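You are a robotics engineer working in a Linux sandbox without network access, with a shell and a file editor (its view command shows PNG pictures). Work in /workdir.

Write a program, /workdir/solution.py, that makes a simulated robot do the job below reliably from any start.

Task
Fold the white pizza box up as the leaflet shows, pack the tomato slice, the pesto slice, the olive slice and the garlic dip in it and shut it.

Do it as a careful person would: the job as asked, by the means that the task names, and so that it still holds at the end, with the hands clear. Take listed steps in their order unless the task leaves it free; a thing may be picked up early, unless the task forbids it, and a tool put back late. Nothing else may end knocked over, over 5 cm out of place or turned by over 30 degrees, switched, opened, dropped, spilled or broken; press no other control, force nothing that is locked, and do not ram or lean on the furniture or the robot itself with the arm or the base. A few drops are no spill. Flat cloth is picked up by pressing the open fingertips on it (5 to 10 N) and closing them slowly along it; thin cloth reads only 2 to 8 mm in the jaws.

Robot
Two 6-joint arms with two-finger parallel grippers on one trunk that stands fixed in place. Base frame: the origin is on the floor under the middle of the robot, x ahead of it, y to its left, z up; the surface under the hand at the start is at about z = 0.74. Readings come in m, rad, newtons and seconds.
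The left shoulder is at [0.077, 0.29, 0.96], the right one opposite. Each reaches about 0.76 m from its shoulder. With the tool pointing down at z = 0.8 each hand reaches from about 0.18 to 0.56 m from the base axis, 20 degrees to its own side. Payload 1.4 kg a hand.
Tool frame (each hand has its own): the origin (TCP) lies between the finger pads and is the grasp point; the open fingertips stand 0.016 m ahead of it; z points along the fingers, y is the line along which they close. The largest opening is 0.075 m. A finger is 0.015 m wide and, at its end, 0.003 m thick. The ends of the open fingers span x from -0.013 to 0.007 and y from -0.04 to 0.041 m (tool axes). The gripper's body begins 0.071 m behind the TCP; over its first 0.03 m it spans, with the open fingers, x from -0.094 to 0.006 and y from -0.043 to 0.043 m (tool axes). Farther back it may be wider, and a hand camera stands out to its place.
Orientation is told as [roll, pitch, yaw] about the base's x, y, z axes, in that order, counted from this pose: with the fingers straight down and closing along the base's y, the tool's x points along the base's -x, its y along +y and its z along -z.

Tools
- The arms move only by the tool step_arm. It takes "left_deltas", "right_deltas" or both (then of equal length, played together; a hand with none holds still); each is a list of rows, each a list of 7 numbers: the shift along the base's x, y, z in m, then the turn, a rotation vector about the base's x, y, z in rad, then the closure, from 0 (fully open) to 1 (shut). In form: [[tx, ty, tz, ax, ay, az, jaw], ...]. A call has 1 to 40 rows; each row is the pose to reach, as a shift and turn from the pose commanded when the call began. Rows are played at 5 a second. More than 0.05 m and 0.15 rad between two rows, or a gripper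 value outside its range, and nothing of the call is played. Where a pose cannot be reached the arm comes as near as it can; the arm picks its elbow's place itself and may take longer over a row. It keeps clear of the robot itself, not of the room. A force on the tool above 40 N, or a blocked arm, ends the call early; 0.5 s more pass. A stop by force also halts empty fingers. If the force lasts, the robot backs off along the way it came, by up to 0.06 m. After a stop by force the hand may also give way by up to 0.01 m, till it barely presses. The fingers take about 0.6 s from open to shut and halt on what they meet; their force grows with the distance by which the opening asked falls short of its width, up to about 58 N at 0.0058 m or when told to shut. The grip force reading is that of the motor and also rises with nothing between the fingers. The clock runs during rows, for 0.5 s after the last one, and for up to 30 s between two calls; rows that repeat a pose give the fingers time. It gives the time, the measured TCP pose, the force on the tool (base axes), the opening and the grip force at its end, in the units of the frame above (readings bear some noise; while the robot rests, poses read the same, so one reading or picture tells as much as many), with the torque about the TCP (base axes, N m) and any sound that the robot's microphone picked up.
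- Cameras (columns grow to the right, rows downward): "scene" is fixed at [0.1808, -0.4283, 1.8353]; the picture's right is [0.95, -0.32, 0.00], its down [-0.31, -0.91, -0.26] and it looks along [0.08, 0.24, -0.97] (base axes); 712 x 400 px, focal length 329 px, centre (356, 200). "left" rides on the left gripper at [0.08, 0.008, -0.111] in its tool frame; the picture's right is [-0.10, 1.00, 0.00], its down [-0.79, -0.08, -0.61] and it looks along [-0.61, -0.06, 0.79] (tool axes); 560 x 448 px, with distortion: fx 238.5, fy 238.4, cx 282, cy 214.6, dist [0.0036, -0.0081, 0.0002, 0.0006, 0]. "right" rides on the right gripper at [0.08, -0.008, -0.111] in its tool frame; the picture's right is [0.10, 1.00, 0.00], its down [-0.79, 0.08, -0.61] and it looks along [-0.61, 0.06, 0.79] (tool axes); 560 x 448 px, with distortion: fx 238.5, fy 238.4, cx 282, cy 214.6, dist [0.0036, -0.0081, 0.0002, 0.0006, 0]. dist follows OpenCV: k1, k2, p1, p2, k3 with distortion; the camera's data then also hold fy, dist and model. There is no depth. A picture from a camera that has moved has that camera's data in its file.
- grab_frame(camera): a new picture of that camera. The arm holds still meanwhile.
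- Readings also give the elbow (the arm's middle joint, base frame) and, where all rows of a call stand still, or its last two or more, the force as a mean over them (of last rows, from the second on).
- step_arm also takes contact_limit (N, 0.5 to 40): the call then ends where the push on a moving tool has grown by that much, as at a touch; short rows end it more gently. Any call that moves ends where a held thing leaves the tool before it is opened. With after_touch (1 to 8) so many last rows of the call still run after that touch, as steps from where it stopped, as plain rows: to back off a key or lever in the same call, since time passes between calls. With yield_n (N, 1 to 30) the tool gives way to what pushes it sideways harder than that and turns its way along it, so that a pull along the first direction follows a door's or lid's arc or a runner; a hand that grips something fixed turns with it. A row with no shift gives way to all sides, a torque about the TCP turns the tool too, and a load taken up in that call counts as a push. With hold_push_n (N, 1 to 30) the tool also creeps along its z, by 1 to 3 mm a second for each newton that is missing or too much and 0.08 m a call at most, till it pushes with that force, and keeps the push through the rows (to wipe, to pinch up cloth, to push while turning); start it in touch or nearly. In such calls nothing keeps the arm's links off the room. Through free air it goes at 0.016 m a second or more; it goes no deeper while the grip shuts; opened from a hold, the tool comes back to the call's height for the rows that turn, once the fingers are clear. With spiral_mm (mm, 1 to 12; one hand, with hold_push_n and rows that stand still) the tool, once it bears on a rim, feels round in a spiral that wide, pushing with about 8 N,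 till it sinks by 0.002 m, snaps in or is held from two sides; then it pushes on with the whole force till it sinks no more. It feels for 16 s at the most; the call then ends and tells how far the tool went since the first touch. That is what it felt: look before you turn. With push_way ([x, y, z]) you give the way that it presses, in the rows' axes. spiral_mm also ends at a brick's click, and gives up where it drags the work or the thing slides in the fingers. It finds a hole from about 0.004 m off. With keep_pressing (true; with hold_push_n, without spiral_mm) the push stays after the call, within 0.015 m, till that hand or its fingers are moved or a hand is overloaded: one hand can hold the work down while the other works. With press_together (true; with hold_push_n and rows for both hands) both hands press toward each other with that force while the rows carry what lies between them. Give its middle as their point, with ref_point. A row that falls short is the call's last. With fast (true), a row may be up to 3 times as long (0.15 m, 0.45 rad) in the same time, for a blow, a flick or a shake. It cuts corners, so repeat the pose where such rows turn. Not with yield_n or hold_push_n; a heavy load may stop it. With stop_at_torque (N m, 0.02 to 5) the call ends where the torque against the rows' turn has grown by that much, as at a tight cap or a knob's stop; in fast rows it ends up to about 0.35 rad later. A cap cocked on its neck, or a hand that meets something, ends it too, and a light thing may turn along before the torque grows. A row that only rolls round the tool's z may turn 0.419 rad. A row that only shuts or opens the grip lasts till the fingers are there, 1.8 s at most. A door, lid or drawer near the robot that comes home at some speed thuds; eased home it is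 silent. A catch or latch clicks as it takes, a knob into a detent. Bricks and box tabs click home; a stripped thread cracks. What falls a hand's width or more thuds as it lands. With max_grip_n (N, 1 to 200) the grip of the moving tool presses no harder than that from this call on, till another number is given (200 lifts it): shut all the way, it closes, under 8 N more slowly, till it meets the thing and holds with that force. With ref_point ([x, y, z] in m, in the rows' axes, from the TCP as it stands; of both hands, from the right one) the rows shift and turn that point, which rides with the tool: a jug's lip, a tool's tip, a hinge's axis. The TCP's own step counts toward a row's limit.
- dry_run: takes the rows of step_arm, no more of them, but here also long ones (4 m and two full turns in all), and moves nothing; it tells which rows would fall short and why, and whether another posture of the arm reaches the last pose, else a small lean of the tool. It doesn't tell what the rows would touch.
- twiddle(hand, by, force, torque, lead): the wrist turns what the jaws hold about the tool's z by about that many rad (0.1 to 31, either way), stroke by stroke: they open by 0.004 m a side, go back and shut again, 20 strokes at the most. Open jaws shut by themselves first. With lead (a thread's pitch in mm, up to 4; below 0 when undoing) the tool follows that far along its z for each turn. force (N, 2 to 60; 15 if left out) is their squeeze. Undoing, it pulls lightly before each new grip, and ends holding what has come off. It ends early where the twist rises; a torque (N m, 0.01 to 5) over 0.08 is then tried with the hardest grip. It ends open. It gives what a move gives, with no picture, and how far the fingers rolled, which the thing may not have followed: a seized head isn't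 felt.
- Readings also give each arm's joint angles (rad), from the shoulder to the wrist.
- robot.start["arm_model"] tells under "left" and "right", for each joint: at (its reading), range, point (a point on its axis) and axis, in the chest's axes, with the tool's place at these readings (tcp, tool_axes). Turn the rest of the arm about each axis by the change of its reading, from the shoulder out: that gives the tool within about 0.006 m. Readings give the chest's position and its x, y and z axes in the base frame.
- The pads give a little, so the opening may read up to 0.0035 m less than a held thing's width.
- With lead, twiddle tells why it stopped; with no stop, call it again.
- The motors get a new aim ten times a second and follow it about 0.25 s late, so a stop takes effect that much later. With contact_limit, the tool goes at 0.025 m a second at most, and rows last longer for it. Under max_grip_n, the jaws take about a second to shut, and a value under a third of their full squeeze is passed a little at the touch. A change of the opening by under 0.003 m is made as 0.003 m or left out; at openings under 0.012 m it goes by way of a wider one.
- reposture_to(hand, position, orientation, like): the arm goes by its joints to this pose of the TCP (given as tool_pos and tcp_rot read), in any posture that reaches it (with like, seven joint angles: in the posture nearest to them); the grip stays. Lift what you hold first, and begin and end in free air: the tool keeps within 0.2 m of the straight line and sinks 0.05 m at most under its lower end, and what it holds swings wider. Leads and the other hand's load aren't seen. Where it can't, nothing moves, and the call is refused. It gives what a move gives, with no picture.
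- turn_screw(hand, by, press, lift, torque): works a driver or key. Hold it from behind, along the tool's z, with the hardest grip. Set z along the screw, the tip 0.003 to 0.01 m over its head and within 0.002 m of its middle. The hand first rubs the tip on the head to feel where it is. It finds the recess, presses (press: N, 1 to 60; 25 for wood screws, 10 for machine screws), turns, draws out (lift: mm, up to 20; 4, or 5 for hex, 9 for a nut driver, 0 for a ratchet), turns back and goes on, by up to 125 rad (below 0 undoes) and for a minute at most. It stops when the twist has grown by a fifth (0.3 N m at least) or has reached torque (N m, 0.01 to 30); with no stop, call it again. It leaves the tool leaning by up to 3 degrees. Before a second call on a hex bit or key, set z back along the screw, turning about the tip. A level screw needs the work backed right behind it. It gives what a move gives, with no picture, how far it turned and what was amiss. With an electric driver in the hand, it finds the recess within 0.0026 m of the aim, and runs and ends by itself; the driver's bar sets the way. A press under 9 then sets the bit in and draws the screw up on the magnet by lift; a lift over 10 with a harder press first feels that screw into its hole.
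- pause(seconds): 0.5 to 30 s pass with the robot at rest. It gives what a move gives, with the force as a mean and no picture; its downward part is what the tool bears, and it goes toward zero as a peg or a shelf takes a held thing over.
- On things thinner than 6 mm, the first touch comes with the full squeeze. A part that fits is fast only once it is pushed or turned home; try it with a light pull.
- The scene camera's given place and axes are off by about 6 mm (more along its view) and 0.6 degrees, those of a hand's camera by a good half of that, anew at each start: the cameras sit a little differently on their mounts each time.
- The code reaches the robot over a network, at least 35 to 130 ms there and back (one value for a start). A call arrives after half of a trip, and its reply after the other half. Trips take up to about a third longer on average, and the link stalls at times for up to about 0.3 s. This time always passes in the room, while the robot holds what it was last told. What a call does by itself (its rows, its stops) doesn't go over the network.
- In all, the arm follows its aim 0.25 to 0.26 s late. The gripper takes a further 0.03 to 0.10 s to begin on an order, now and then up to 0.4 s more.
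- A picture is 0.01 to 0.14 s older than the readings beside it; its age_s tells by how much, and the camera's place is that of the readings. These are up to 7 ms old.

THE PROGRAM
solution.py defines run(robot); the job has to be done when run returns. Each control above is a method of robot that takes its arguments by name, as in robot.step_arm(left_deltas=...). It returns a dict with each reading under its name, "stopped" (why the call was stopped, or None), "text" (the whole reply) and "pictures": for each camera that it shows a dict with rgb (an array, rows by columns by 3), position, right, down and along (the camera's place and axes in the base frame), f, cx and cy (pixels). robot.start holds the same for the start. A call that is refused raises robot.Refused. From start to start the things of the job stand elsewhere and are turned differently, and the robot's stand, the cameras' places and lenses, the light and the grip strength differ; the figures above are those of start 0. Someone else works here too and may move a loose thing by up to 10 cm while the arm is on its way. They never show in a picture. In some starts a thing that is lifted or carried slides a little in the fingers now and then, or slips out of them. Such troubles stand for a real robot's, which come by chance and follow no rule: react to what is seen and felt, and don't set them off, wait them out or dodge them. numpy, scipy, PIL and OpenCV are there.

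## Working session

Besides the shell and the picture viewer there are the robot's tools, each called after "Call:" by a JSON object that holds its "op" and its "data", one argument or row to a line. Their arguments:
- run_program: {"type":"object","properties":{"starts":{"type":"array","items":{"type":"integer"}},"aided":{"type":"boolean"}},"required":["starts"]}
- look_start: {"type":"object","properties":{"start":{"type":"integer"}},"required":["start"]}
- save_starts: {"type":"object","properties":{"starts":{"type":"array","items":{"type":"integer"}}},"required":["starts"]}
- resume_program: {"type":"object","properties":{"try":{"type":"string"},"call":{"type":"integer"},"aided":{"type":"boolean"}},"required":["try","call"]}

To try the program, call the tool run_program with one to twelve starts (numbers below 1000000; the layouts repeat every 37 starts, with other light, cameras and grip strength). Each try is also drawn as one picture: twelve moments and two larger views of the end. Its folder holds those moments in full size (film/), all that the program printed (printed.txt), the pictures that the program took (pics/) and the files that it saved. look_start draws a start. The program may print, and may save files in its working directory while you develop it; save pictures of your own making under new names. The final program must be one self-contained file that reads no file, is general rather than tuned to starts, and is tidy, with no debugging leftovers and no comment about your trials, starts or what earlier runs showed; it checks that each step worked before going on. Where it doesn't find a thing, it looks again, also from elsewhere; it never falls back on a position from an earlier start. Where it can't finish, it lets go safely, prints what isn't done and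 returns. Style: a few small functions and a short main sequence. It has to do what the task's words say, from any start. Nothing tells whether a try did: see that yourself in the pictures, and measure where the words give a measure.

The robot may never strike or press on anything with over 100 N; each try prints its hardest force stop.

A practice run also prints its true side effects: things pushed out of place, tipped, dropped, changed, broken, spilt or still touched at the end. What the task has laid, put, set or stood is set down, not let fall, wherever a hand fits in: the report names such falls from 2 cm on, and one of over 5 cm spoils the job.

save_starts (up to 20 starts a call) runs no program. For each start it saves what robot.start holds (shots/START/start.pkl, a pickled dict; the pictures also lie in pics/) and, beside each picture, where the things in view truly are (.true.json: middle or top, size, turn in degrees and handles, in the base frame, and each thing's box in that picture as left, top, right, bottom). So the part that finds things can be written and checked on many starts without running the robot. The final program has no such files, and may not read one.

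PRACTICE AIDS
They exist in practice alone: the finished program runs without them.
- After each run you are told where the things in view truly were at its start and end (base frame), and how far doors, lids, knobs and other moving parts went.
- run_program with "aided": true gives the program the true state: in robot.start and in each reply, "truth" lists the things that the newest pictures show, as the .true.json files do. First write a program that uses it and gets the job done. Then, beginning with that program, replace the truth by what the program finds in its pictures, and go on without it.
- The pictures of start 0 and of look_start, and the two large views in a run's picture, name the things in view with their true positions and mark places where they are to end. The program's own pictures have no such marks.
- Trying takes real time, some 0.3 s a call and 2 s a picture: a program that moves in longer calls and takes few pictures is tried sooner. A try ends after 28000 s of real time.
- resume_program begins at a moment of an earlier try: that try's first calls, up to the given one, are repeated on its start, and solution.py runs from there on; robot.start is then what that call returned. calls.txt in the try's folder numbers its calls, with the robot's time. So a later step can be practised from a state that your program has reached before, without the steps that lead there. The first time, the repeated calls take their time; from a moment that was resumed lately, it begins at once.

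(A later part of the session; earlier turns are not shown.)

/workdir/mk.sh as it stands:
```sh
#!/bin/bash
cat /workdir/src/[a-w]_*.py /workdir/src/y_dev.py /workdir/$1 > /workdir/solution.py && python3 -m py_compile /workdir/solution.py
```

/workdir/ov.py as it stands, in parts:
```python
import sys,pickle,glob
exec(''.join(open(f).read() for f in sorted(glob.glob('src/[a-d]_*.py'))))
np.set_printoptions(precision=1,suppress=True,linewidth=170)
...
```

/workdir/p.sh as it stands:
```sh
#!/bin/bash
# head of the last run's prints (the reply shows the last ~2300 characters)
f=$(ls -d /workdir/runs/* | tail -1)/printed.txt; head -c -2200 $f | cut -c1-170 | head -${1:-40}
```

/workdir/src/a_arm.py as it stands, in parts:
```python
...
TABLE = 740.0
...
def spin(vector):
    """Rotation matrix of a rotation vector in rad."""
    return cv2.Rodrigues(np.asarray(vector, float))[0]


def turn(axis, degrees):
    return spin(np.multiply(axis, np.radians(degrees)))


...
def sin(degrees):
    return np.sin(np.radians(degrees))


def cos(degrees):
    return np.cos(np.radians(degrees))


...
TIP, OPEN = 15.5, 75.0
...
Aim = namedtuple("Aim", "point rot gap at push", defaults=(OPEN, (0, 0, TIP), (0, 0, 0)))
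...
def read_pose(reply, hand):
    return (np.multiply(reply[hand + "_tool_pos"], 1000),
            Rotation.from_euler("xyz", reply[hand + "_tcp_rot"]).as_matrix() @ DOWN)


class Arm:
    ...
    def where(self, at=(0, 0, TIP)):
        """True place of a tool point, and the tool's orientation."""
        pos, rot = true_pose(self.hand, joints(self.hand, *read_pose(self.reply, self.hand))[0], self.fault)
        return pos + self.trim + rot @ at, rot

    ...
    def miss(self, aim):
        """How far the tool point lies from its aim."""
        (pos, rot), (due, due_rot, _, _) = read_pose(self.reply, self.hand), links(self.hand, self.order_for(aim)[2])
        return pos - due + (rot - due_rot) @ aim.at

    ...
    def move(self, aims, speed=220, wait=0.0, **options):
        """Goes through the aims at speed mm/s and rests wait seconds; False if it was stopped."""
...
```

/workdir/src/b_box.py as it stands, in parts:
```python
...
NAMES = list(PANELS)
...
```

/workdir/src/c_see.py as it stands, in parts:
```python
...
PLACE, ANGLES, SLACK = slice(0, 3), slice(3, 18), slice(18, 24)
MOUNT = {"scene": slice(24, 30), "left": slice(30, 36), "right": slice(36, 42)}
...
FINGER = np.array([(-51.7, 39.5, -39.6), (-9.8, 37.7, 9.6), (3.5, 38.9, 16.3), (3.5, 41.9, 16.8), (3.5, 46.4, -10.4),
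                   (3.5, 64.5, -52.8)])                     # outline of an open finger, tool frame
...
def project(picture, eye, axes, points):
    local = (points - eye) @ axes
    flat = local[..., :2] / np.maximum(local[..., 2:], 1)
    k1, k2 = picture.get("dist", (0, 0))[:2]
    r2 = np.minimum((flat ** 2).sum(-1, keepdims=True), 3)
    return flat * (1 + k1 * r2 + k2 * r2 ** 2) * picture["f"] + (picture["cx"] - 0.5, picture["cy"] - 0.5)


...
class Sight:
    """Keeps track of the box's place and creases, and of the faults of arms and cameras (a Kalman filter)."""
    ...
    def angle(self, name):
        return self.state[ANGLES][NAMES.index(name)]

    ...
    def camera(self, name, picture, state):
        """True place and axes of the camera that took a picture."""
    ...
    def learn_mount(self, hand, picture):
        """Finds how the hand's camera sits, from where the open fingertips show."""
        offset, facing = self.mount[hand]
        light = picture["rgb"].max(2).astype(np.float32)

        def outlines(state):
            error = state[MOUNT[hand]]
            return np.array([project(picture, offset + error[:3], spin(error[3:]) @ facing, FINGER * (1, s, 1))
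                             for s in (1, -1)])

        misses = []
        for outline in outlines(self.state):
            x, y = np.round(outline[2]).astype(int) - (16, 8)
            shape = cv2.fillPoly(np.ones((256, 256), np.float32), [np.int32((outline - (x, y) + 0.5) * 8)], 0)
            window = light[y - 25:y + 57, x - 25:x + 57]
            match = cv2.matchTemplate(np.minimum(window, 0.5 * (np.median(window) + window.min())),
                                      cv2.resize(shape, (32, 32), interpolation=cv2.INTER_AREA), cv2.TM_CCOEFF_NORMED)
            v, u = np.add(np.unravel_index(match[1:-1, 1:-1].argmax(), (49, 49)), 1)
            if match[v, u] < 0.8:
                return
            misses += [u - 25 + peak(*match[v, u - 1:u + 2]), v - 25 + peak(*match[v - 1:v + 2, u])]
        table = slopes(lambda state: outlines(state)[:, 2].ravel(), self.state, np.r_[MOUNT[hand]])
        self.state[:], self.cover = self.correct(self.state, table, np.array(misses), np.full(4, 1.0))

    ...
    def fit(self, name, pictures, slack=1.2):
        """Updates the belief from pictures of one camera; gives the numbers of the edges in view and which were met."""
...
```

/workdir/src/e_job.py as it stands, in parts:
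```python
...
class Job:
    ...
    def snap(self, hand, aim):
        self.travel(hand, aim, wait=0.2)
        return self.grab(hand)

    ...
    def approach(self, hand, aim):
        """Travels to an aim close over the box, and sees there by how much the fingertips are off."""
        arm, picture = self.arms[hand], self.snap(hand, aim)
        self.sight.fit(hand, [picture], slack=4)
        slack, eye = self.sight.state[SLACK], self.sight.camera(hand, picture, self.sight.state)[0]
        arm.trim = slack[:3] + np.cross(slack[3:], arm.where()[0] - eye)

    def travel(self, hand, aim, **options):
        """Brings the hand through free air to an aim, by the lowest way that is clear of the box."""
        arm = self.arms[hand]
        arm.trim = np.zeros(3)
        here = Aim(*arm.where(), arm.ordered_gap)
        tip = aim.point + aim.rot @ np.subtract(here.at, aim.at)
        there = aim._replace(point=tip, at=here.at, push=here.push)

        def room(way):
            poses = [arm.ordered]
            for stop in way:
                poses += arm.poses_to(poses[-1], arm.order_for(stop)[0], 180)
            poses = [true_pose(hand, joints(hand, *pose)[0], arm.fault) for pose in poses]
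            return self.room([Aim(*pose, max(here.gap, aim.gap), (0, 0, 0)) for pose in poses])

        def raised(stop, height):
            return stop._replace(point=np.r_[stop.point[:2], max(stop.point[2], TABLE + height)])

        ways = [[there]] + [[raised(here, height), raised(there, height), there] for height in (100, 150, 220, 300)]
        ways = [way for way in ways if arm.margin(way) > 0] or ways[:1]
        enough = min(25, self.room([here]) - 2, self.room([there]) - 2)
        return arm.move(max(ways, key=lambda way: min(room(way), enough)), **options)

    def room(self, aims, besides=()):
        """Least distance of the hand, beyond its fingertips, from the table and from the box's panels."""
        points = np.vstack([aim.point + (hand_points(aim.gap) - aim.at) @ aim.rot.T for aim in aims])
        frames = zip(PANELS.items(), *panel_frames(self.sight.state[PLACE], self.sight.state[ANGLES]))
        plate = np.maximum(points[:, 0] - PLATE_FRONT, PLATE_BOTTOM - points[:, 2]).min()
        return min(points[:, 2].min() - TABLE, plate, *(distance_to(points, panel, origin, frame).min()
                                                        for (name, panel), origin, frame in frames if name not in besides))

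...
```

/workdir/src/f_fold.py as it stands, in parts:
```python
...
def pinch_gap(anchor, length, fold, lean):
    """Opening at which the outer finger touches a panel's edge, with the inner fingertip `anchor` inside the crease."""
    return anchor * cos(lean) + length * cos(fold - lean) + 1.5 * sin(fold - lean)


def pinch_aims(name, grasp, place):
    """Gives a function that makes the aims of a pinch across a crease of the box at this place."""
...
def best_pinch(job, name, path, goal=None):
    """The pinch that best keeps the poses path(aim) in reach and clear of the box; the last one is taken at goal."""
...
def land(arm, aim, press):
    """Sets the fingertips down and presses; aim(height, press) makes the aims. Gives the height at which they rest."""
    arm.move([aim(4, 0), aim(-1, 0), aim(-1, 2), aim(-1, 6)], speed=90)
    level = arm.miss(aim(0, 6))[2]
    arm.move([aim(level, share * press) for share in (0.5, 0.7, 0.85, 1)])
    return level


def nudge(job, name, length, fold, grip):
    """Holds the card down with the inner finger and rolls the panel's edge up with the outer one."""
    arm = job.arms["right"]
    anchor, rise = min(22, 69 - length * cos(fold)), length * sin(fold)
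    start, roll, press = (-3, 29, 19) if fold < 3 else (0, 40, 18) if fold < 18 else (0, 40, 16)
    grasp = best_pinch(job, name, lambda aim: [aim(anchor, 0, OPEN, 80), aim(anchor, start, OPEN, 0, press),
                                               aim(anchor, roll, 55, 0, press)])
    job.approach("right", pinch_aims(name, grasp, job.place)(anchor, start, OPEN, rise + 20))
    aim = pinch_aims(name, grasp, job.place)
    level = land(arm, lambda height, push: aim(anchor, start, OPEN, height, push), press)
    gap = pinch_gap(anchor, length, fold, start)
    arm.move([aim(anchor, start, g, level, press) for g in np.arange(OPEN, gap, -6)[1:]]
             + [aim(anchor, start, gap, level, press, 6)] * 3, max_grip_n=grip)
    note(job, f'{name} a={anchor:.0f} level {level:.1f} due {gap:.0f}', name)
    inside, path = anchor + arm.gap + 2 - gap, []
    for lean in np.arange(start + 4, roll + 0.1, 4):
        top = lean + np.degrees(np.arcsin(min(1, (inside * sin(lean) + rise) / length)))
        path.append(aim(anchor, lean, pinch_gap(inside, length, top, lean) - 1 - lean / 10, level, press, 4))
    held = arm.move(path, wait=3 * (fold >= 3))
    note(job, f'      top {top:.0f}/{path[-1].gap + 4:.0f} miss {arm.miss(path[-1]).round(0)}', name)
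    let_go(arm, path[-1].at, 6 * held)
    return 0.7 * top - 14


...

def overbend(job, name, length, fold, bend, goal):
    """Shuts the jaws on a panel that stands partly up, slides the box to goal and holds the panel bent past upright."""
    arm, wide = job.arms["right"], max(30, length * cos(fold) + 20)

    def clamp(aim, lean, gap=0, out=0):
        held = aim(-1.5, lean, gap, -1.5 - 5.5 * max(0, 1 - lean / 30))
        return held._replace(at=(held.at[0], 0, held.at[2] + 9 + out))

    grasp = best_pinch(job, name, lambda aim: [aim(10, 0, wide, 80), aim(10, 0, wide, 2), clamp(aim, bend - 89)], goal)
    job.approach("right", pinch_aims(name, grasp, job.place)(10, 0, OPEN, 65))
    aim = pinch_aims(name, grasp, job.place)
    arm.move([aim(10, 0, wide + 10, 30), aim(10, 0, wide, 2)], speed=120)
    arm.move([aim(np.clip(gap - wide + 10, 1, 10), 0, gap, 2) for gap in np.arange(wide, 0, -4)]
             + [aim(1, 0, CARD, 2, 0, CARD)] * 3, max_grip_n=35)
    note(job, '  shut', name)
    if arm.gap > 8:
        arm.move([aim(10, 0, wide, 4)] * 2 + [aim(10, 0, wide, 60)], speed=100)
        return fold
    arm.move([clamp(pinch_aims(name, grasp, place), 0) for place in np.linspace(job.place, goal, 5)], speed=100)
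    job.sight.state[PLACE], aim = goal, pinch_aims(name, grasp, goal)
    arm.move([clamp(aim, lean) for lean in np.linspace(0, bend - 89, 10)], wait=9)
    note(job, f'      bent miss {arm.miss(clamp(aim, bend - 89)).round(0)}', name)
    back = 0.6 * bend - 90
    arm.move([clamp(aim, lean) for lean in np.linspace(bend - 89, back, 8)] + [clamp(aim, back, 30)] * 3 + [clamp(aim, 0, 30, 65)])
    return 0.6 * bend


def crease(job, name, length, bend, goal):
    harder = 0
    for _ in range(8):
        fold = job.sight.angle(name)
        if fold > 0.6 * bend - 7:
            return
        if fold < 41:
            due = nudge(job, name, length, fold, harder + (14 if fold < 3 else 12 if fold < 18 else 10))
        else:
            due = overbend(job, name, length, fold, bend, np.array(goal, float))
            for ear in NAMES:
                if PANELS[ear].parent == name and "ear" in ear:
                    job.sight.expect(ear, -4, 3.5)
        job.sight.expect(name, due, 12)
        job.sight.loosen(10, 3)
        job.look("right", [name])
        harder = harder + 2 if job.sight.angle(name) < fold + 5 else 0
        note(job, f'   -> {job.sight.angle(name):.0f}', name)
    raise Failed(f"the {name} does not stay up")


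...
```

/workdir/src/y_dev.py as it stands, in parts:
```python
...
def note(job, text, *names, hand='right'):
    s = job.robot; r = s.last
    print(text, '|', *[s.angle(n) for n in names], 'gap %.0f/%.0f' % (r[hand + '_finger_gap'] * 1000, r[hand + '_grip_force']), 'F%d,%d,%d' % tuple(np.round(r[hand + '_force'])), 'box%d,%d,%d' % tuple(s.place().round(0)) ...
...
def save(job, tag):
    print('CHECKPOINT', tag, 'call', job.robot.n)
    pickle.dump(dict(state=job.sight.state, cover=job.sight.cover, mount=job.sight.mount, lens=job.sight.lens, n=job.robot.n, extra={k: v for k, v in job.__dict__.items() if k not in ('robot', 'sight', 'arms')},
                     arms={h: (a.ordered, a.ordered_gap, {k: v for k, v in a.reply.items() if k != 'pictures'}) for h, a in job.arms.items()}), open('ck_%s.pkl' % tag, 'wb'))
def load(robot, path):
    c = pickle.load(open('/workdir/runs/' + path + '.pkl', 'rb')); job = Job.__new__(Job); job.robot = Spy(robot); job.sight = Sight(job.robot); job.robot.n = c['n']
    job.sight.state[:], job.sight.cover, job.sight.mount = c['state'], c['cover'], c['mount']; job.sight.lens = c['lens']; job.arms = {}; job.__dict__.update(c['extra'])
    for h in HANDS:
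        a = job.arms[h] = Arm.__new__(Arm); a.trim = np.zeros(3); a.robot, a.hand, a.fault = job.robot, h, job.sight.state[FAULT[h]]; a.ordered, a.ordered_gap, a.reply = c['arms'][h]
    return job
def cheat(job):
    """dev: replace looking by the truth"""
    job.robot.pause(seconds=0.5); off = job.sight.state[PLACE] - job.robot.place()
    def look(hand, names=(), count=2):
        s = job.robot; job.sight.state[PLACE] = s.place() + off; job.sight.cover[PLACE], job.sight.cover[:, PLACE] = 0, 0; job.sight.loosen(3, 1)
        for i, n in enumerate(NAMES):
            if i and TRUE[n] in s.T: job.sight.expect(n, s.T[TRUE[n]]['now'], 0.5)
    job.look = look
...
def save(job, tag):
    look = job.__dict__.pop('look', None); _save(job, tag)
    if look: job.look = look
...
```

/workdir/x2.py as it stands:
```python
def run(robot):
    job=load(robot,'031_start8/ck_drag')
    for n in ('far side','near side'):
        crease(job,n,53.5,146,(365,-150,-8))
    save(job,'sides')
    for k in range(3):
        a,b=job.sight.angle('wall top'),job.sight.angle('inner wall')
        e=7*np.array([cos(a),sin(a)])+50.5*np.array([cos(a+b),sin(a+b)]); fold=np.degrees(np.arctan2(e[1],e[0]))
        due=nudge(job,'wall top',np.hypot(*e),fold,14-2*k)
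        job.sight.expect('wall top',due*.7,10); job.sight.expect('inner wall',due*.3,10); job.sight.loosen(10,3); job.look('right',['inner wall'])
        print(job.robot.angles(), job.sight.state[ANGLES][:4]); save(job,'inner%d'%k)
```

```bash
cd /workdir && python3 ov.py 036 112 123 121
```

```text
slack [0.6 0.3 0.5] [ 0.  0. -0.]
6_start8/fit_112.pkl 130 111 [11.2  1.6  0.6] {}
slack [0.8 0.2 1. ] [ 0.1 -0.  -0.1]
6_start8/fit_123.pkl 128 115 [11.   1.2  0.2] {}
slack [ 0.3  0.1 -0.3] [ 0.  -0.1  0. ]
6_start8/fit_121.pkl 363 327 [11.2  1.2  0.2] {}
```

View /workdir/v/a.png

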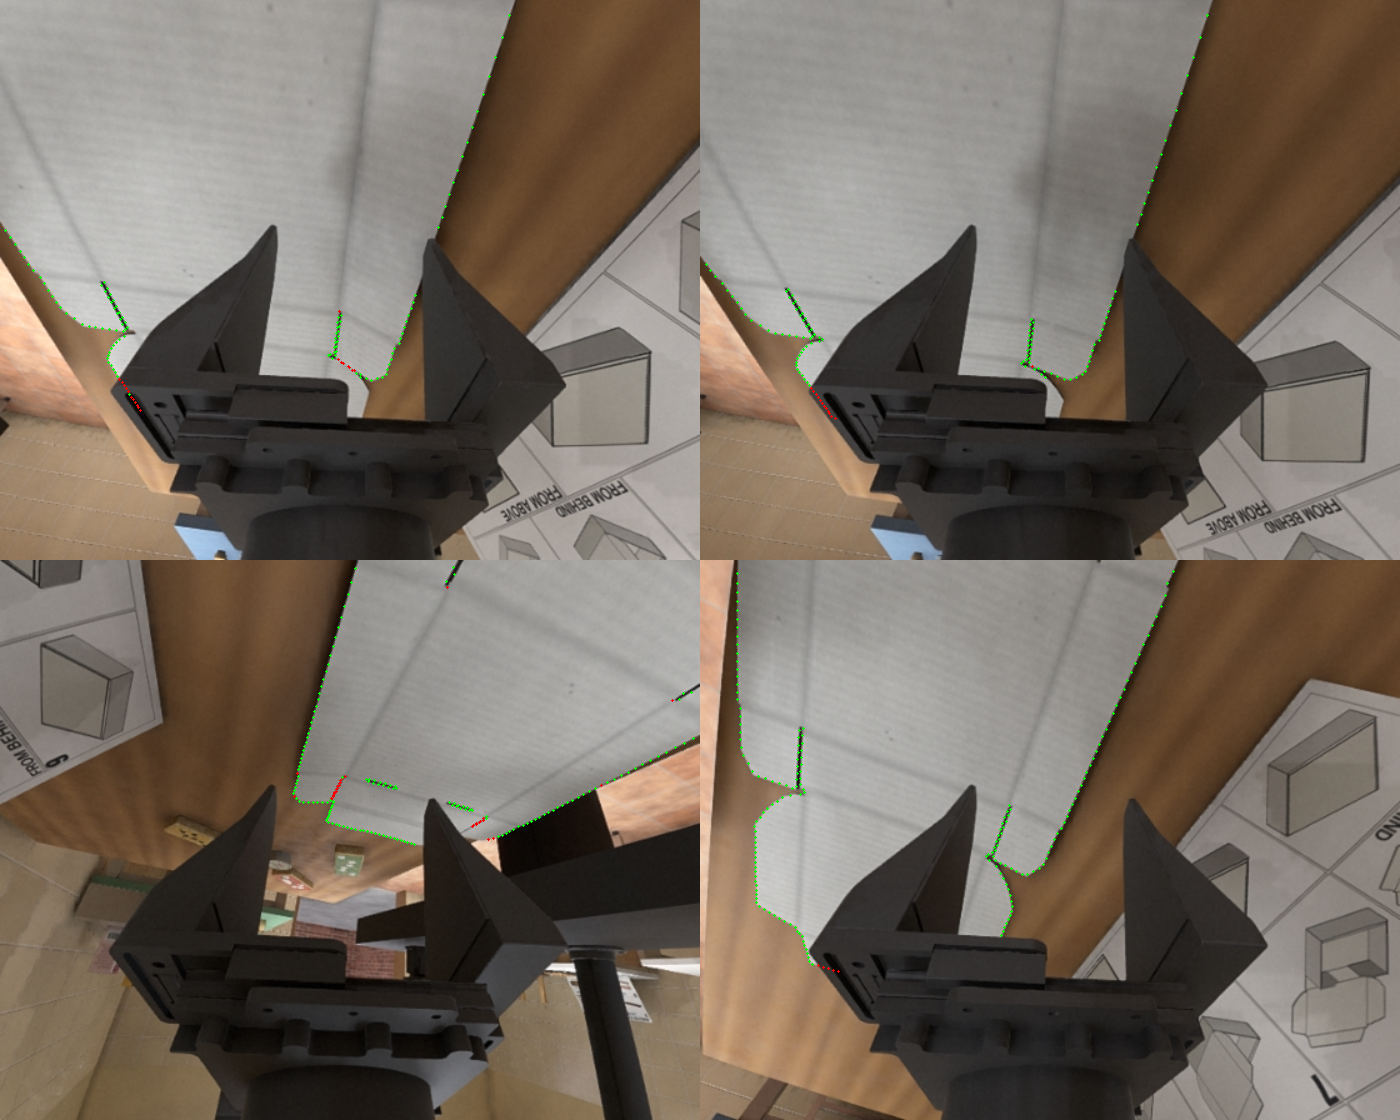

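```bash
cd /workdir && cat > t8.py <<'E'
import sys,pickle,glob
src=''.join(open(f).read() for f in sorted(glob.glob('src/[a-d]_*.py'))).replace("            if match[v, u] < 0.8:","            print('%.2f (%d,%d)'%(match[v,u],u-25,v-25),end=' ')\n            if match[v, u] < 0.8:")
exec(src)
np.set_printoptions(precision=1,suppress=True,linewidth=170)
ims=[]
for f in sorted(glob.glob('runs/031_start8/fit_0[0-3]*.pkl'))+sorted(glob.glob('runs/036_start8/fit_*.pkl'))[:6]:
    name,ps,before,mount,place,true=pickle.load(open(f,'rb'))[:6]
    if name=='scene': continue
    S=Sight(None); S.state[:],S.cover=before[0],before[1].copy(); S.mount=mount
    p=ps[0]; off,fac=mount[name]; e=S.state[MOUNT[name]]; im=np.ascontiguousarray(p['rgb'][...,::-1])
    for s in (1,-1): cv2.polylines(im,[np.int32(project(p,off+e[:3],spin(e[3:])@fac,FINGER*(1,s,1)))],True,(0,0,255),1)
    ims.append(im[130:300,150:430])
    print(f[-11:],name,end=' '); S.learn_mount(name,p); print(S.state[MOUNT[name]][:3])
ims=ims[:18]
while len(ims)%6: ims.append(ims[0]*0)
cv2.imwrite('v/a.png',np.vstack([np.hstack(ims[i:i+6]) for i in range(0,len(ims),6)]))
E
python3 t8.py
```

```text
fit_007.pkl right 0.98 (0,0) 0.97 (1,1) [ 0.3 -0.2 -0.2]
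fit_009.pkl right 0.99 (0,0) 0.92 (0,0) [ 0.6 -0.1  0.2]
fit_011.pkl right 0.98 (0,0) 0.98 (0,1) [ 0.4 -0.3  0.3]
fit_014.pkl right 0.98 (0,0) 0.94 (0,1) [-0.2 -0.3  0.4]
fit_016.pkl right 0.97 (-1,-1) 0.95 (0,1) [-0.2 -0.1  0.6]
fit_018.pkl right 0.97 (0,0) 0.98 (0,1) [-0.2 -0.3  0.6]
fit_021.pkl left 0.94 (-4,1) 0.97 (-5,0) [-0.8  2.5  1.3]
fit_023.pkl left 0.95 (0,0) 0.97 (0,0) [-1.1  2.8  1.5]
fit_025.pkl left 0.93 (0,1) 0.98 (0,0) [-1.7  2.7  2.2]
fit_028.pkl left 0.93 (0,1) 0.97 (0,0) [-1.9  2.9  2.5]
fit_030.pkl left 0.96 (0,1) 0.97 (1,-1) [-1.9  2.8  2.7]
fit_032.pkl left 0.88 (0,0) 0.97 (1,0) [-2.   2.9  2.7]
fit_075.pkl right 0.95 (0,0) 0.97 (1,0) [-0.6 -0.1  0.7]
fit_085.pkl right 0.97 (-1,0) 0.93 (1,0) [-0.6 -0.1  0.6]
fit_088.pkl right 0.94 (-1,0) 0.97 (1,1) [-0.6 -0.1  0.9]
fit_098.pkl right 0.98 (-1,0) 0.84 (-3,5) [-0.6  0.6  1.5]
fit_101.pkl right 0.74 (-8,-10) [-0.8 -0.   1.2]
fit_110.pkl right 0.98 (-2,0) 0.83 (-1,4) [-0.5  0.5  1.3]
```

View /workdir/v/a.png

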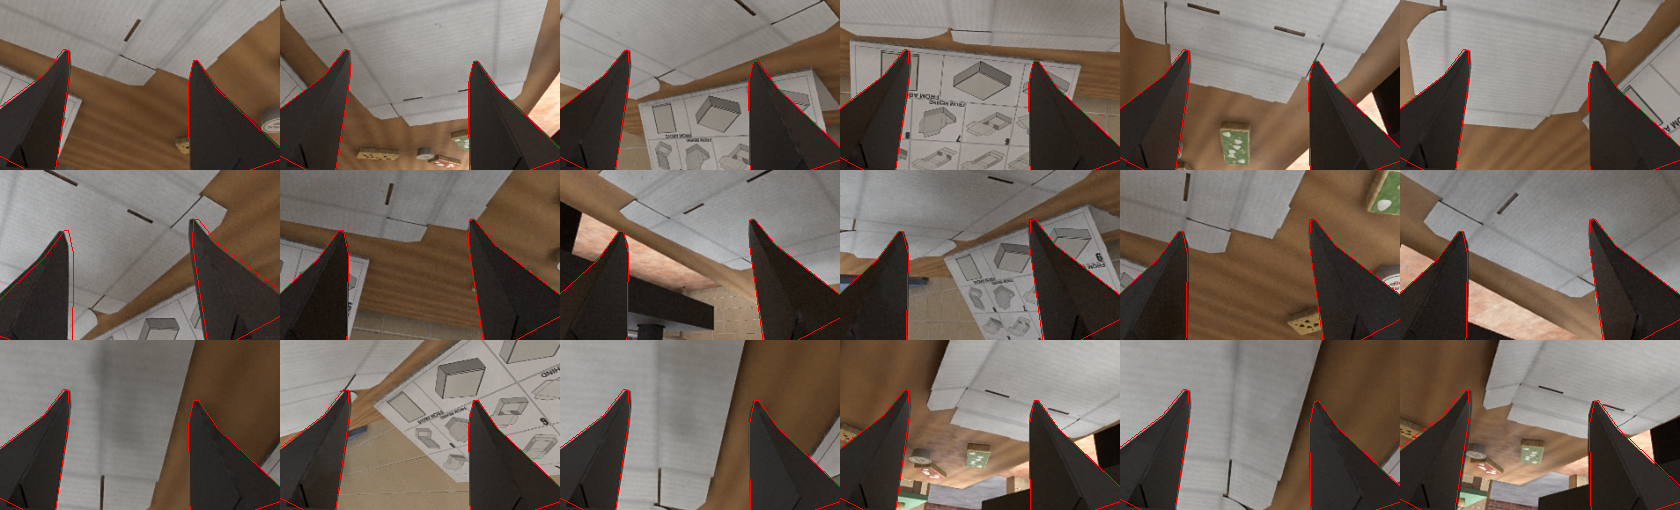

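```bash
cd /workdir && cat > t8.py <<'E'
import sys,pickle,glob
exec(''.join(open(f).read() for f in sorted(glob.glob('src/[a-d]_*.py'))))
np.set_printoptions(precision=1,suppress=True,linewidth=170)
for f in sorted(glob.glob('runs/036_start8/fit_*.pkl'))+sorted(glob.glob('runs/035_start8/fit_*.pkl')):
    name,ps,before,mount,place,true=pickle.load(open(f,'rb'))[:6]
    if len(ps)>1: continue
    S=Sight(None); S.state[:],S.cover=before[0],before[1].copy(); S.mount=mount
    S.fit(name,ps,4); st=S.state; eye,axes=S.camera(name,ps[0],st); off,fac=mount[name]; e=st[MOUNT[name]]
    rot = axes @ fac.T @ spin(-e[3:]); pos = eye - rot @ (off + e[:3])
    print(f[-11:],*[turn(Z,-st[2])@(pos+rot@(0,s*39,TIP)-[*st[:2],TABLE]) for s in (1,-1)],st[SLACK][:3],st[ANGLES][[7,11]],true[[7,11]])
E
python3 t8.py; python3 -c "
exec(''.join(open(f).read() for f in ['src/a_arm.py','src/b_box.py'])); print(NAMES)"
```

```text
fit_075.pkl [151.    0.7  17.7] [73.1  0.5 22.1] [-2.   0.6 -0. ] [-0.3 -0.2] [0.2 0.2]
fit_088.pkl [153.7   2.1  32.4] [75.7  1.9 32. ] [-1.3  1.1  0.5] [ 8.2 -0.2] [8.3 0.2]
fit_101.pkl [143.3  -1.   37.4] [65.4 -2.6 40.1] [-0.3  0.3  0.5] [23.  -0.2] [22.8  0.2]
fit_112.pkl [132.5  -0.7  38.5] [54.7 -2.2 42.9] [0.6 0.3 0.5] [31.  -0.2] [29.8  0.2]
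fit_123.pkl [138.1  -0.8  29.4] [60.3 -2.2 33.8] [0.8 0.2 1. ] [16.7 -0.2] [14.1  0.2]
fit_135.pkl [137.2   1.3  26.1] [59.3 -0.7 29.9] [-0.9  1.5  1. ] [14.7 -0.2] [13.9  0.2]
fit_147.pkl [137.9   1.2  24.3] [60.  -0.5 28.7] [-0.6  1.8  0.7] [14.4 -0.2] [13.7  0.2]
fit_159.pkl [138.1   1.3  25.6] [60.2 -0.6 29.4] [-0.8  1.5  1. ] [14.2 -0.2] [13.6  0.3]
fit_075.pkl [-154.8   -0.9   20. ] [-76.9  -1.5  24.4] [-0.9 -0.4  0.9] [-0.2 -0.2] [0.2 0.2]
fit_085.pkl [-154.8    0.8   32.4] [-76.8   0.1  32.1] [-0.5  0.7  0.9] [-0.2  8.8] [0.2 8.7]
fit_095.pkl [-71.9 -24.5  46.3] [-149.9  -24.9   46.7] [-0.7 -1.1  0.1] [-0.2 26.2] [ 0.2 24.3]
fit_105.pkl [-61.1 -26.2  48.4] [-139.   -25.4   44.4] [-0.1 -0.9 -0.3] [-0.2 37.8] [ 0.2 36.3]
fit_115.pkl [-82.5  -1.4  69.7] [-160.5   -1.8   69.8] [ 0.1 -1.  -0.2] [-0.2 56.2] [ 0.2 56.2]
['floor', 'front wall', 'wall top', 'inner wall', 'back wall', 'lid', 'flap', 'far side', 'far wing', 'far front ear', 'far back ear', 'near side', 'near wing', 'near front ear', 'near back ear']
```

```bash
cd /workdir && python3 - <<'E'
s=open('src/e_job.py').read()
s=s.replace('''        return arm.move(max(ways, key=lambda way: min(room(way), enough)), **options)
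''','''        arm.move(max(ways, key=lambda way: min(room(way), enough)), wait=0.2)
        if max(np.linalg.norm(arm.miss(there._replace(at=at))) for at in (there.at, (0, 0, -150))) > 3:
            print('(resync', arm.miss(there), end=') ')
            arm.ordered = read_pose(arm.reply, hand)
            arm.move([there], wait=0.2)
''').replace("def travel(self, hand, aim, **options):","def travel(self, hand, aim):").replace("self.travel(hand, aim, wait=0.2)","self.travel(hand, aim)")
s=s.replace("max(np.linalg.norm(arm.miss(there._replace(at=at))) for at in (there.at, (0, 0, -150))) > 3","np.linalg.norm(arm.miss(there)) > 3")
open('src/e_job.py','w').write(s)
E
./mk.sh x2.py
```

```text
(no output)
```

Call:
{"op": "resume_program", "data": {
  "try": "031_start8",
  "call": 73,
  "aided": true
}}

```text
start 8: the program crashed; ended at 447 s after 93 calls; force stops 1, the hardest at 40 N; side effects: none; picture: runs/037_start8/film.png
truly, at the start (base frame, m): white pizza box middle [0.399, -0.154, 0.741], turned -171.0 degrees; tomato slice middle [0.366, 0.359, 0.749], turned 42.0 degrees; white pizza box inside top [0.399, -0.156, 0.743], turned -171.0 degrees; pesto slice middle [0.314, 0.171, 0.749], turned 22.0 degrees; olive slice middle [0.558, 0.223, 0.749], turned 63.0 degrees; garlic dip middle [0.426, 0.245, 0.751], turned -50.0 degrees; white pizza box right front ear middle [0.263, -0.052, 0.741], turned to -0.0 degrees (shut 90.0, open 0.0); white pizza box front wall middle [0.38, -0.032, 0.741], turned to -0.0 degrees (shut 90.0, open 0.0); white pizza box wall top middle [0.375, -0.003, 0.741], turned to -0.0 degrees (shut 90.0, open 0.0); white pizza box right side middle [0.282, -0.173, 0.741], turned to 0.0 degrees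 (shut 90.0, open 0.0); white pizza box inner wall middle [0.371, 0.026, 0.741], turned to -0.0 degrees (shut 90.0, open 0.0); white pizza box left front ear middle [0.497, -0.015, 0.741], turned to -0.0 degrees (shut 90.0, open 0.0); white pizza box left side middle [0.516, -0.136, 0.741], turned to 0.0 degrees (shut 90.0, open 0.0); white pizza box right back ear middle [0.302, -0.294, 0.741], turned to 0.0 degrees (shut 90.0, open 0.0); white pizza box back wall middle [0.418, -0.276, 0.741], turned to -0.0 degrees (shut 90.0, open 0.0); white pizza box left back ear middle [0.535, -0.257, 0.741], turned to 0.0 degrees (shut 90.0, open 0.0)
truly, at the end (base frame, m): white pizza box middle [0.356, -0.153, 0.742], turned 172.0 degrees; tomato slice middle [0.366, 0.359, 0.749], turned 42.0 degrees; white pizza box inside top [0.355, -0.154, 0.743], turned 172.0 degrees; pesto slice middle [0.314, 0.171, 0.749], turned 22.0 degrees; olive slice middle [0.558, 0.223, 0.749], turned 63.0 degrees; garlic dip middle [0.426, 0.245, 0.751], turned -50.0 degrees; white pizza box left back ear middle [0.432, -0.288, 0.768], turned to -1.2 degrees (shut 90.0, open 0.0); white pizza box left side middle [0.449, -0.166, 0.768], turned to 83.2 degrees (shut 90.0, open 0.0); white pizza box back wall middle [0.337, -0.275, 0.742], turned to -0.0 degrees (shut 90.0, open 0.0); white pizza box right back ear middle [0.221, -0.257, 0.742], turned to 0.3 degrees (shut 90.0, open 0.0); white pizza box right side middle [0.239, -0.135, 0.742], turned to 1.3 degrees (shut 90.0, open 0.0); white pizza box lid middle [0.32, -0.391, 0.741], turned to 0.0 degrees (shut 90.0, open 0.0); white pizza box left lid wing middle [0.426, -0.411, 0.742], turned to 0.2 degrees (shut 90.0, open 0.0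); white pizza box left front ear middle [0.468, -0.045, 0.768], turned to -1.2 degrees (shut 90.0, open 0.0); white pizza box front wall middle [0.374, -0.031, 0.742], turned to 0.1 degrees (shut 90.0, open 0.0); white pizza box right lid wing middle [0.213, -0.379, 0.742], turned to 0.4 degrees (shut 90.0, open 0.0)
truly, parts that move: white pizza box right front ear turns from 90 (shut) to 0 (open) degrees: -0 at the start, -0 to 0.3 on the way, 0.2 at the end; white pizza box front wall turns from 90 (shut) to 0 (open) degrees: -0 at the start, -0 to 0.4 on the way, 0.1 at the end; white pizza box wall top turns from 90 (shut) to 0 (open) degrees: -0 at the start, -0.1 to -0 on the way, -0.1 at the end; white pizza box right side turns from 90 (shut) to 0 (open) degrees: 0 at the start, 0 to 1.4 on the way, 1.3 at the end; white pizza box inner wall turns from 90 (shut) to 0 (open) degrees: -0 at the start, -0 to -0 on the way, -0 at the end; white pizza box left front ear turns from 90 (shut) to 0 (open) degrees: -0 at the start, -11.8 to -0 on the way, -1.2 at the end; white pizza box left side turns from 90 (shut) to 0 (open) degrees: 0 at the start, 0 to 140.3 on the way, 83.2 at the end; white pizza box right back ear turns from 90 (shut) to 0 (open) degrees: 0 at the start, 0 to 0.4 on the way, 0.3 at the end
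0 1 0 0.29 12.63 far side a=16 level 0.2 due 69 | 0.2 gap 65/0 F2,0,19 box372,-148,5 
      top 36/61 miss [ 3. -0. -2.] | 0.8 gap 57/0 F5,0,18 box372,-148,5 
   -> 1 | 0.8 gap 75/0 F1,1,-1 box366,-150,5 
0 1 0 0.29 12.63 far side a=16 level 0.2 due 69 | 0.8 gap 64/3 F1,-1,20 box368,-150,5 
      top 36/61 miss [ 2. -1. -1.] | 36.6 gap 58/6 F7,-1,15 box364,-151,5 
   -> 13 | 14.1 gap 75/0 F0,-1,1 box357,-152,5 
0 1 0 0.3 10.16 far side a=17 level -0.8 due 69 | 14.2 gap 65/14 F4,1,19 box358,-152,5 
   ! 104 stopped in row 13 (right hand): the held thing left the tool
      top 64/56 miss [9. 2. 6.] | 25.4 gap 50/0 F0,0,2 box346,-155,5 
(resync [-6.  -2.3 -6.6])    -> 25 | 25.4 gap 73/0 F1,0,0 box346,-155,5 
0 1 0 0.3 10.16 far side a=21 level -0.3 due 70 | 25.7 gap 65/8 F4,-2,18 box346,-155,5 
   ! 117 stopped in row 10 (right hand): the force on the tool passed its limit at 40 N 
      top 80/51 miss [10.  2.  8.] | 48.5 gap 46/2 F1,-2,2 box328,-157,5 
(resync [-8.  -3.4 -6.5])    -> 28 | 27.4 gap 75/0 F-1,0,0 box328,-157,5 
0 1 0 0.29 10.16 far side a=22 level -1.1 due 70 | 27.7 gap 66/12 F4,1,18 box328,-157,5 
      top 86/49 miss [ 1. -1. -0.] | 71.0 gap 45/5 F5,2,16 box313,-161,6 
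   see 134 right 335 108 err [31.1  5.3 -3. ] {'far side': (37, 28)}
   -> 65 | 37.2 gap 75/0 F0,0,1 box303,-164,6 
0 -1 0 0.5 7.47    see 136 right 150 22 err [31.7  5.7 -3.1] {'far side': (37, 29)}
  shut | 40.0 gap 24/31 F3,2,20 box308,-162,5 
   -> 38 | 35.8 gap 74/0 F-3,0,0 box310,-162,5 
0 1 0 0.27 10.16 far side a=22 level -1.0 due 65 | 41.0 gap 59/2 F3,0,17 box311,-162,5 
      top 96/40 miss [-1. -0. -0.] | 106.4 gap 34/0 F2,1,17 box311,-162,5 
   -> 59 | 58.4 gap 75/0 F0,0,1 box303,-164,5 
0 -1 0 0.54 7.47   shut | 88.9 gap 2/34 F2,1,1 box306,-166,5 
      bent miss [1. 1. 2.] | 140.3 gap 4/35 F-1,1,10 box354,-152,-8 1
   -> 84 | 83.2 gap 75/0 F1,1,1 box356,-153,-8 
Traceback (most recent call last):
  File "solution.py", line 937, in run
    crease(job,n,53.5,146,(365,-150,-8))
    ~~~~~~^^^^^^^^^^^^^^^^^^^^^^^^^^^^^^
  File "solution.py", line 839, in crease
    raise Failed(f"the {name} does not stay up")
<run_path>.Failed: the far side does not stay up
```

```bash
cd /workdir; ./p.sh
```

```text
0 1 0 0.29 12.63 far side a=16 level 0.2 due 69 | 0.2 gap 65/0 F2,0,19 box372,-148,5 
      top 36/61 miss [ 3. -0. -2.] | 0.8 gap 57/0 F5,0,18 box372,-148,5 
   -> 1 | 0.8 gap 75/0 F1,1,-1 box366,-150,
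```

```bash
cd /workdir && python3 - <<'E'
s=open('src/f_fold.py').read()
old=s[s.index('def nudge('):s.index('def overbend')]
new='''def nudge(job, name, length, fold):
    """Holds the card down with the inner finger and rolls the panel's edge up with the outer one."""
    arm = job.arms["right"]
    anchor, rise = min(24, 71 - length * cos(fold)), length * sin(fold)
    start, roll, press = (-3, 29, 20) if fold < 3 else (0, 40, 19) if fold < 18 else (0, 40, 17)
    grasp = best_pinch(job, name, lambda aim: [aim(anchor, 0, OPEN, 80), aim(anchor, start, OPEN, 0, press),
                                               aim(anchor, roll, 55, 0, press)])
    job.approach("right", pinch_aims(name, grasp, job.place)(anchor, start, OPEN, rise + 20))
    aim = pinch_aims(name, grasp, job.place)
    level = land(arm, lambda height, push: aim(anchor, start, OPEN, height, push), press)
    gap = pinch_gap(anchor, length, fold, start)
    arm.move([aim(anchor, start, 71, level, press)] + [aim(anchor, start, gap, level, press, 5)] * 3, max_grip_n=9)
    note(job, f'{name} a={anchor:.0f} level {level:.1f} due {gap:.0f}', name)
    inside, path = anchor + arm.gap - gap, []
    for lean in np.arange(start + 4, roll + 0.1, 4):
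        top = lean + np.degrees(np.arcsin(min(1, (inside * sin(lean) + rise) / length)))
        path.append(aim(anchor, lean, pinch_gap(inside, length, top, lean), level, press, 2 + 2.5 * lean / roll))
    held = arm.move(path, wait=5 * (fold >= 3), max_grip_n=25)
    note(job, f'      top {top:.0f}/{path[-1].gap:.0f} miss {arm.miss(path[-1]).round(0)}', name)
    if held:
        arm.move([aim(anchor, lean, gap, level, push) for lean, gap, push in
                  np.linspace((roll, arm.gap + 3, press), (roll / 2, arm.gap + 12, 6), 5)])
    point, rot = arm.where()
    arm.move([Aim(point + 5 * Z, rot, min(OPEN, arm.gap + 8)), Aim(point + 25 * Z, rot), aim(anchor, 0, OPEN, 65)])
    return 0.7 * top - 14


'''
s=s.replace(old,new)
s=s.replace("return anchor * cos(lean) + length * cos(fold - lean) + 1.5 * sin(fold - lean)","return (anchor - 2) * cos(lean) + length * cos(fold - lean) + 1.5 * sin(fold - lean) - 1.5")
s=s.replace("due = nudge(job, name, length, fold, harder + (14 if fold < 3 else 12 if fold < 18 else 10))","due = nudge(job, name, length, fold)").replace("    harder = 0\n    for _ in range(8):","    for _ in range(12):").replace("        harder = harder + 2 if job.sight.angle(name) < fold + 5 else 0\n","")
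open('src/f_fold.py','w').write(s)
E
cat > x2.py <<'E'
def run(robot):
    job=load(robot,'031_start8/ck_drag'); cheat(job)
    for n in ('far side','near side'):
        crease(job,n,53.5,146,(365,-150,-8))
    save(job,'sides')
E
./mk.sh x2.py
```

```text
(no output)
```

Call:
{"op": "resume_program", "data": {
  "try": "031_start8",
  "call": 73,
  "aided": true
}}

```text
start 8: the program ran to its end; ended at 358 s after 81 calls; force stops 2, the hardest at 40 N; side effects: none; picture: runs/038_start8/film.png
truly, at the start (base frame, m): white pizza box middle [0.399, -0.154, 0.741], turned -171.0 degrees; tomato slice middle [0.366, 0.359, 0.749], turned 42.0 degrees; white pizza box inside top [0.399, -0.156, 0.743], turned -171.0 degrees; pesto slice middle [0.314, 0.171, 0.749], turned 22.0 degrees; olive slice middle [0.558, 0.223, 0.749], turned 63.0 degrees; garlic dip middle [0.426, 0.245, 0.751], turned -50.0 degrees; white pizza box right front ear middle [0.263, -0.052, 0.741], turned to -0.0 degrees (shut 90.0, open 0.0); white pizza box front wall middle [0.38, -0.032, 0.741], turned to -0.0 degrees (shut 90.0, open 0.0); white pizza box wall top middle [0.375, -0.003, 0.741], turned to -0.0 degrees (shut 90.0, open 0.0); white pizza box right side middle [0.282, -0.173, 0.741], turned to 0.0 degrees (shut 90.0, open 0.0); white pizza box inner wall middle [0.371, 0.026, 0.741], turned to -0.0 degrees (shut 90.0, open 0.0); white pizza box left front ear middle [0.497, -0.015, 0.741], turned to -0.0 degrees (shut 90.0, open 0.0); white pizza box left side middle [0.516, -0.136, 0.741], turned to 0.0 degrees (shut 90.0, open 0.0); white pizza box right back ear middle [0.302, -0.294, 0.741], turned to 0.0 degrees (shut 90.0, open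 0.0); white pizza box back wall middle [0.418, -0.276, 0.741], turned to -0.0 degrees (shut 90.0, open 0.0); white pizza box left back ear middle [0.535, -0.257, 0.741], turned to 0.0 degrees (shut 90.0, open 0.0)
truly, at the end (base frame, m): white pizza box middle [0.359, -0.158, 0.741], turned 171.0 degrees; tomato slice middle [0.366, 0.359, 0.749], turned 42.0 degrees; white pizza box inside top [0.358, -0.159, 0.743], turned 171.0 degrees; pesto slice middle [0.314, 0.171, 0.749], turned 22.0 degrees; olive slice middle [0.558, 0.223, 0.749], turned 63.0 degrees; garlic dip middle [0.426, 0.245, 0.751], turned -50.0 degrees; white pizza box right side middle [0.265, -0.144, 0.768], turned to 83.1 degrees (shut 90.0, open 0.0); white pizza box right back ear middle [0.246, -0.265, 0.768], turned to -1.2 degrees (shut 90.0, open 0.0); white pizza box back wall middle [0.34, -0.28, 0.742], turned to 0.0 degrees (shut 90.0, open 0.0); white pizza box right front ear middle [0.283, -0.022, 0.768], turned to -1.2 degrees (shut 90.0, open 0.0); white pizza box left side middle [0.451, -0.172, 0.768], turned to 85.2 degrees (shut 90.0, open 0.0); white pizza box front wall middle [0.377, -0.036, 0.742], turned to 0.3 degrees (shut 90.0, open 0.0); white pizza box left back ear middle [0.438, -0.293, 0.768], turned to -8.9 degrees (shut 90.0, open 0.0); white pizza box right lid wing middle [0.215, -0.384, 0.742], turned to 0.3 degrees (shut 90.0, open 0.0); white pizza box wall top middle [0.381, -0.006, 0.742], turned to -0.1 degrees (shut 90.0, open 0.0); white pizza box lid middle [0.323, -0.396, 0.742], turned to -0.0 degrees (shut 90.0, open 0.0)
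truly, parts that move: white pizza box right front ear turns from 90 (shut) to 0 (open) degrees: -0 at the start, -11.3 to 0.3 on the way, -1.2 at the end; white pizza box front wall turns from 90 (shut) to 0 (open) degrees: -0 at the start, -0 to 0.5 on the way, 0.3 at the end; white pizza box wall top turns from 90 (shut) to 0 (open) degrees: -0 at the start, -0.1 to -0 on the way, -0.1 at the end; white pizza box right side turns from 90 (shut) to 0 (open) degrees: 0 at the start, 0 to 140.1 on the way, 83.1 at the end; white pizza box inner wall turns from 90 (shut) to 0 (open) degrees: -0 at the start, -0 to -0 on the way, -0 at the end; white pizza box left front ear turns from 90 (shut) to 0 (open) degrees: -0 at the start, -21.2 to -0 on the way, -9 at the end; white pizza box left side turns from 90 (shut) to 0 (open) degrees: 0 at the start, 0 to 143.8 on the way, 85.2 at the end; white pizza box right back ear turns from 90 (shut) to 0 (open) degrees: 0 at the start, -11.3 to 1.3 on the way, -1.2 at the end
0 1 0 0.28 12.63 far side a=18 level 0.2 due 67 | 0.2 gap 64/6 F2,0,22 box373,-148,5 
      top 36/58 miss [ 3. -1. -2.] | 7.2 gap 58/0 F5,0,19 box370,-148,4 
   -> 7 | 7.2 gap 75/0 F-3,-1,0 box369,-148,4 
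0 1 0 0.27 10.16 far side a=18 level -0.5 due 68 | 10.4 gap 65/10 F4,2,20 box369,-149,4 
      top 58/55 miss [ 1. -1. -0.] | 49.1 gap 54/5 F6,-1,18 box361,-150,4 
   -> 24 | 24.0 gap 74/0 F-3,-2,0 box361,-150,4 
0 1 0 0.27 10.16 far side a=22 level -0.6 due 68 | 24.4 gap 68/9 F4,-1,18 box361,-150,4 
      top 82/50 miss [ 1. -2. -1.] | 69.6 gap 49/6 F3,-1,19 box350,-152,4 
   -> 37 | 37.3 gap 75/0 F-3,0,1 box350,-151,4 
0 1 0 0.26 10.16 far side a=24 level -0.7 due 64 | 44.2 gap 59/2 F4,0,18 box350,-151,4 
   ! 104 stopped in row 9 (right hand): the force on the tool passed its limit at 40 N 
      top 96/38 miss [14.  4. 11.] | 63.8 gap 41/1 F-1,-1,4 box333,-153,5 
   -> 43 | 43.2 gap 75/0 F-1,0,1 box328,-154,6 
0 -1 0 0.46 7.47 (resync [-10.5  -3.9  -7.4])   shut | 89.3 gap 2/35 F-1,-1,0 box331,-155,6 
      bent miss [-1.  2. -1.] | 143.8 gap 2/36 F1,-1,3 box356,-152,-7 1
   -> 85 | 85.3 gap 30/0 F0,0,-1 box352,-154,-8 
0 1 0 0.55 12.63 near side a=18 level -0.4 due 67 | 0.2 gap 66/9 F-5,4,26 box351,-154,-8 
      top 37/59 miss [-7.  2.  0.] | 39.1 gap 60/5 F-10,2,21 box351,-154,-8 
   -> 14 | 14.0 gap 75/0 F2,2,-1 box351,-155,-8 
0 1 0 0.31 10.16 near side a=19 level -0.7 due 68 | 14.7 gap 67/11 F-6,1,19 box351,-154,-8 
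      top 68/55 miss [-5.  0.  1.] | 61.5 gap 55/1 F-7,0,18 box354,-155,-8 
   -> 33 | 32.7 gap 74/0 F2,1,-1 box354,-155,-8 
0 1 0 0.29 10.16 near side a=24 level -0.6 due 66 | 37.3 gap 63/3 F-4,2,19 box354,-155,-8 
   ! 136 stopped in row 8 (right hand): the force on the tool passed its limit at 40 N 
      top 92/42 miss [-15.  -4.   5.] | 38.9 gap 46/1 F0,1,4 box372,-161,-10 
   -> 37 | 36.7 gap 75/0 F1,1,0 box374,-162,-10 
0 1 0 0.23 10.16 (resync [ 6.9  1.7 -5.3]) near side a=24 level -0.5 due 64 | 42.3 gap 60/1 F-6,0,17 box374,-162,-10 
      top 96/38 miss [-1. -0.  1.] | 103.7 gap 37/0 F-3,2,17 box374,-162,-10 
   -> 59 | 58.7 gap 75/0 F1,2,-1 box375,-163,-10 
0 1 -30 0.14 5.69   shut | 89.0 gap 2/34 F0,0,1 box375,-163,-10 
   ! 152  the right forearm leant on something, up to 19 N
      bent miss [ 4. -0.  3.] | 140.1 gap 3/36 F0,2,11 box362,-158,-8 1
   -> 83 | 83.1 gap 30/0 F0,0,-2 box359,-158,-9 
CHECKPOINT sides call 154
```

```bash
cd /workdir; ./p.sh
```

```text
0 1 0 0.28 12.63 far side a=18 level 0.2 due 67 | 0.2 gap 64/6 F2,0,22 box373,-148,5 
      top 36/58 miss [ 3. -1. -2.] | 7.2 gap 58/0 F5,0,19 box370,-148,4 
   -> 7 | 7.2 gap 75/0 F-3,-1,0 box369,-1
```

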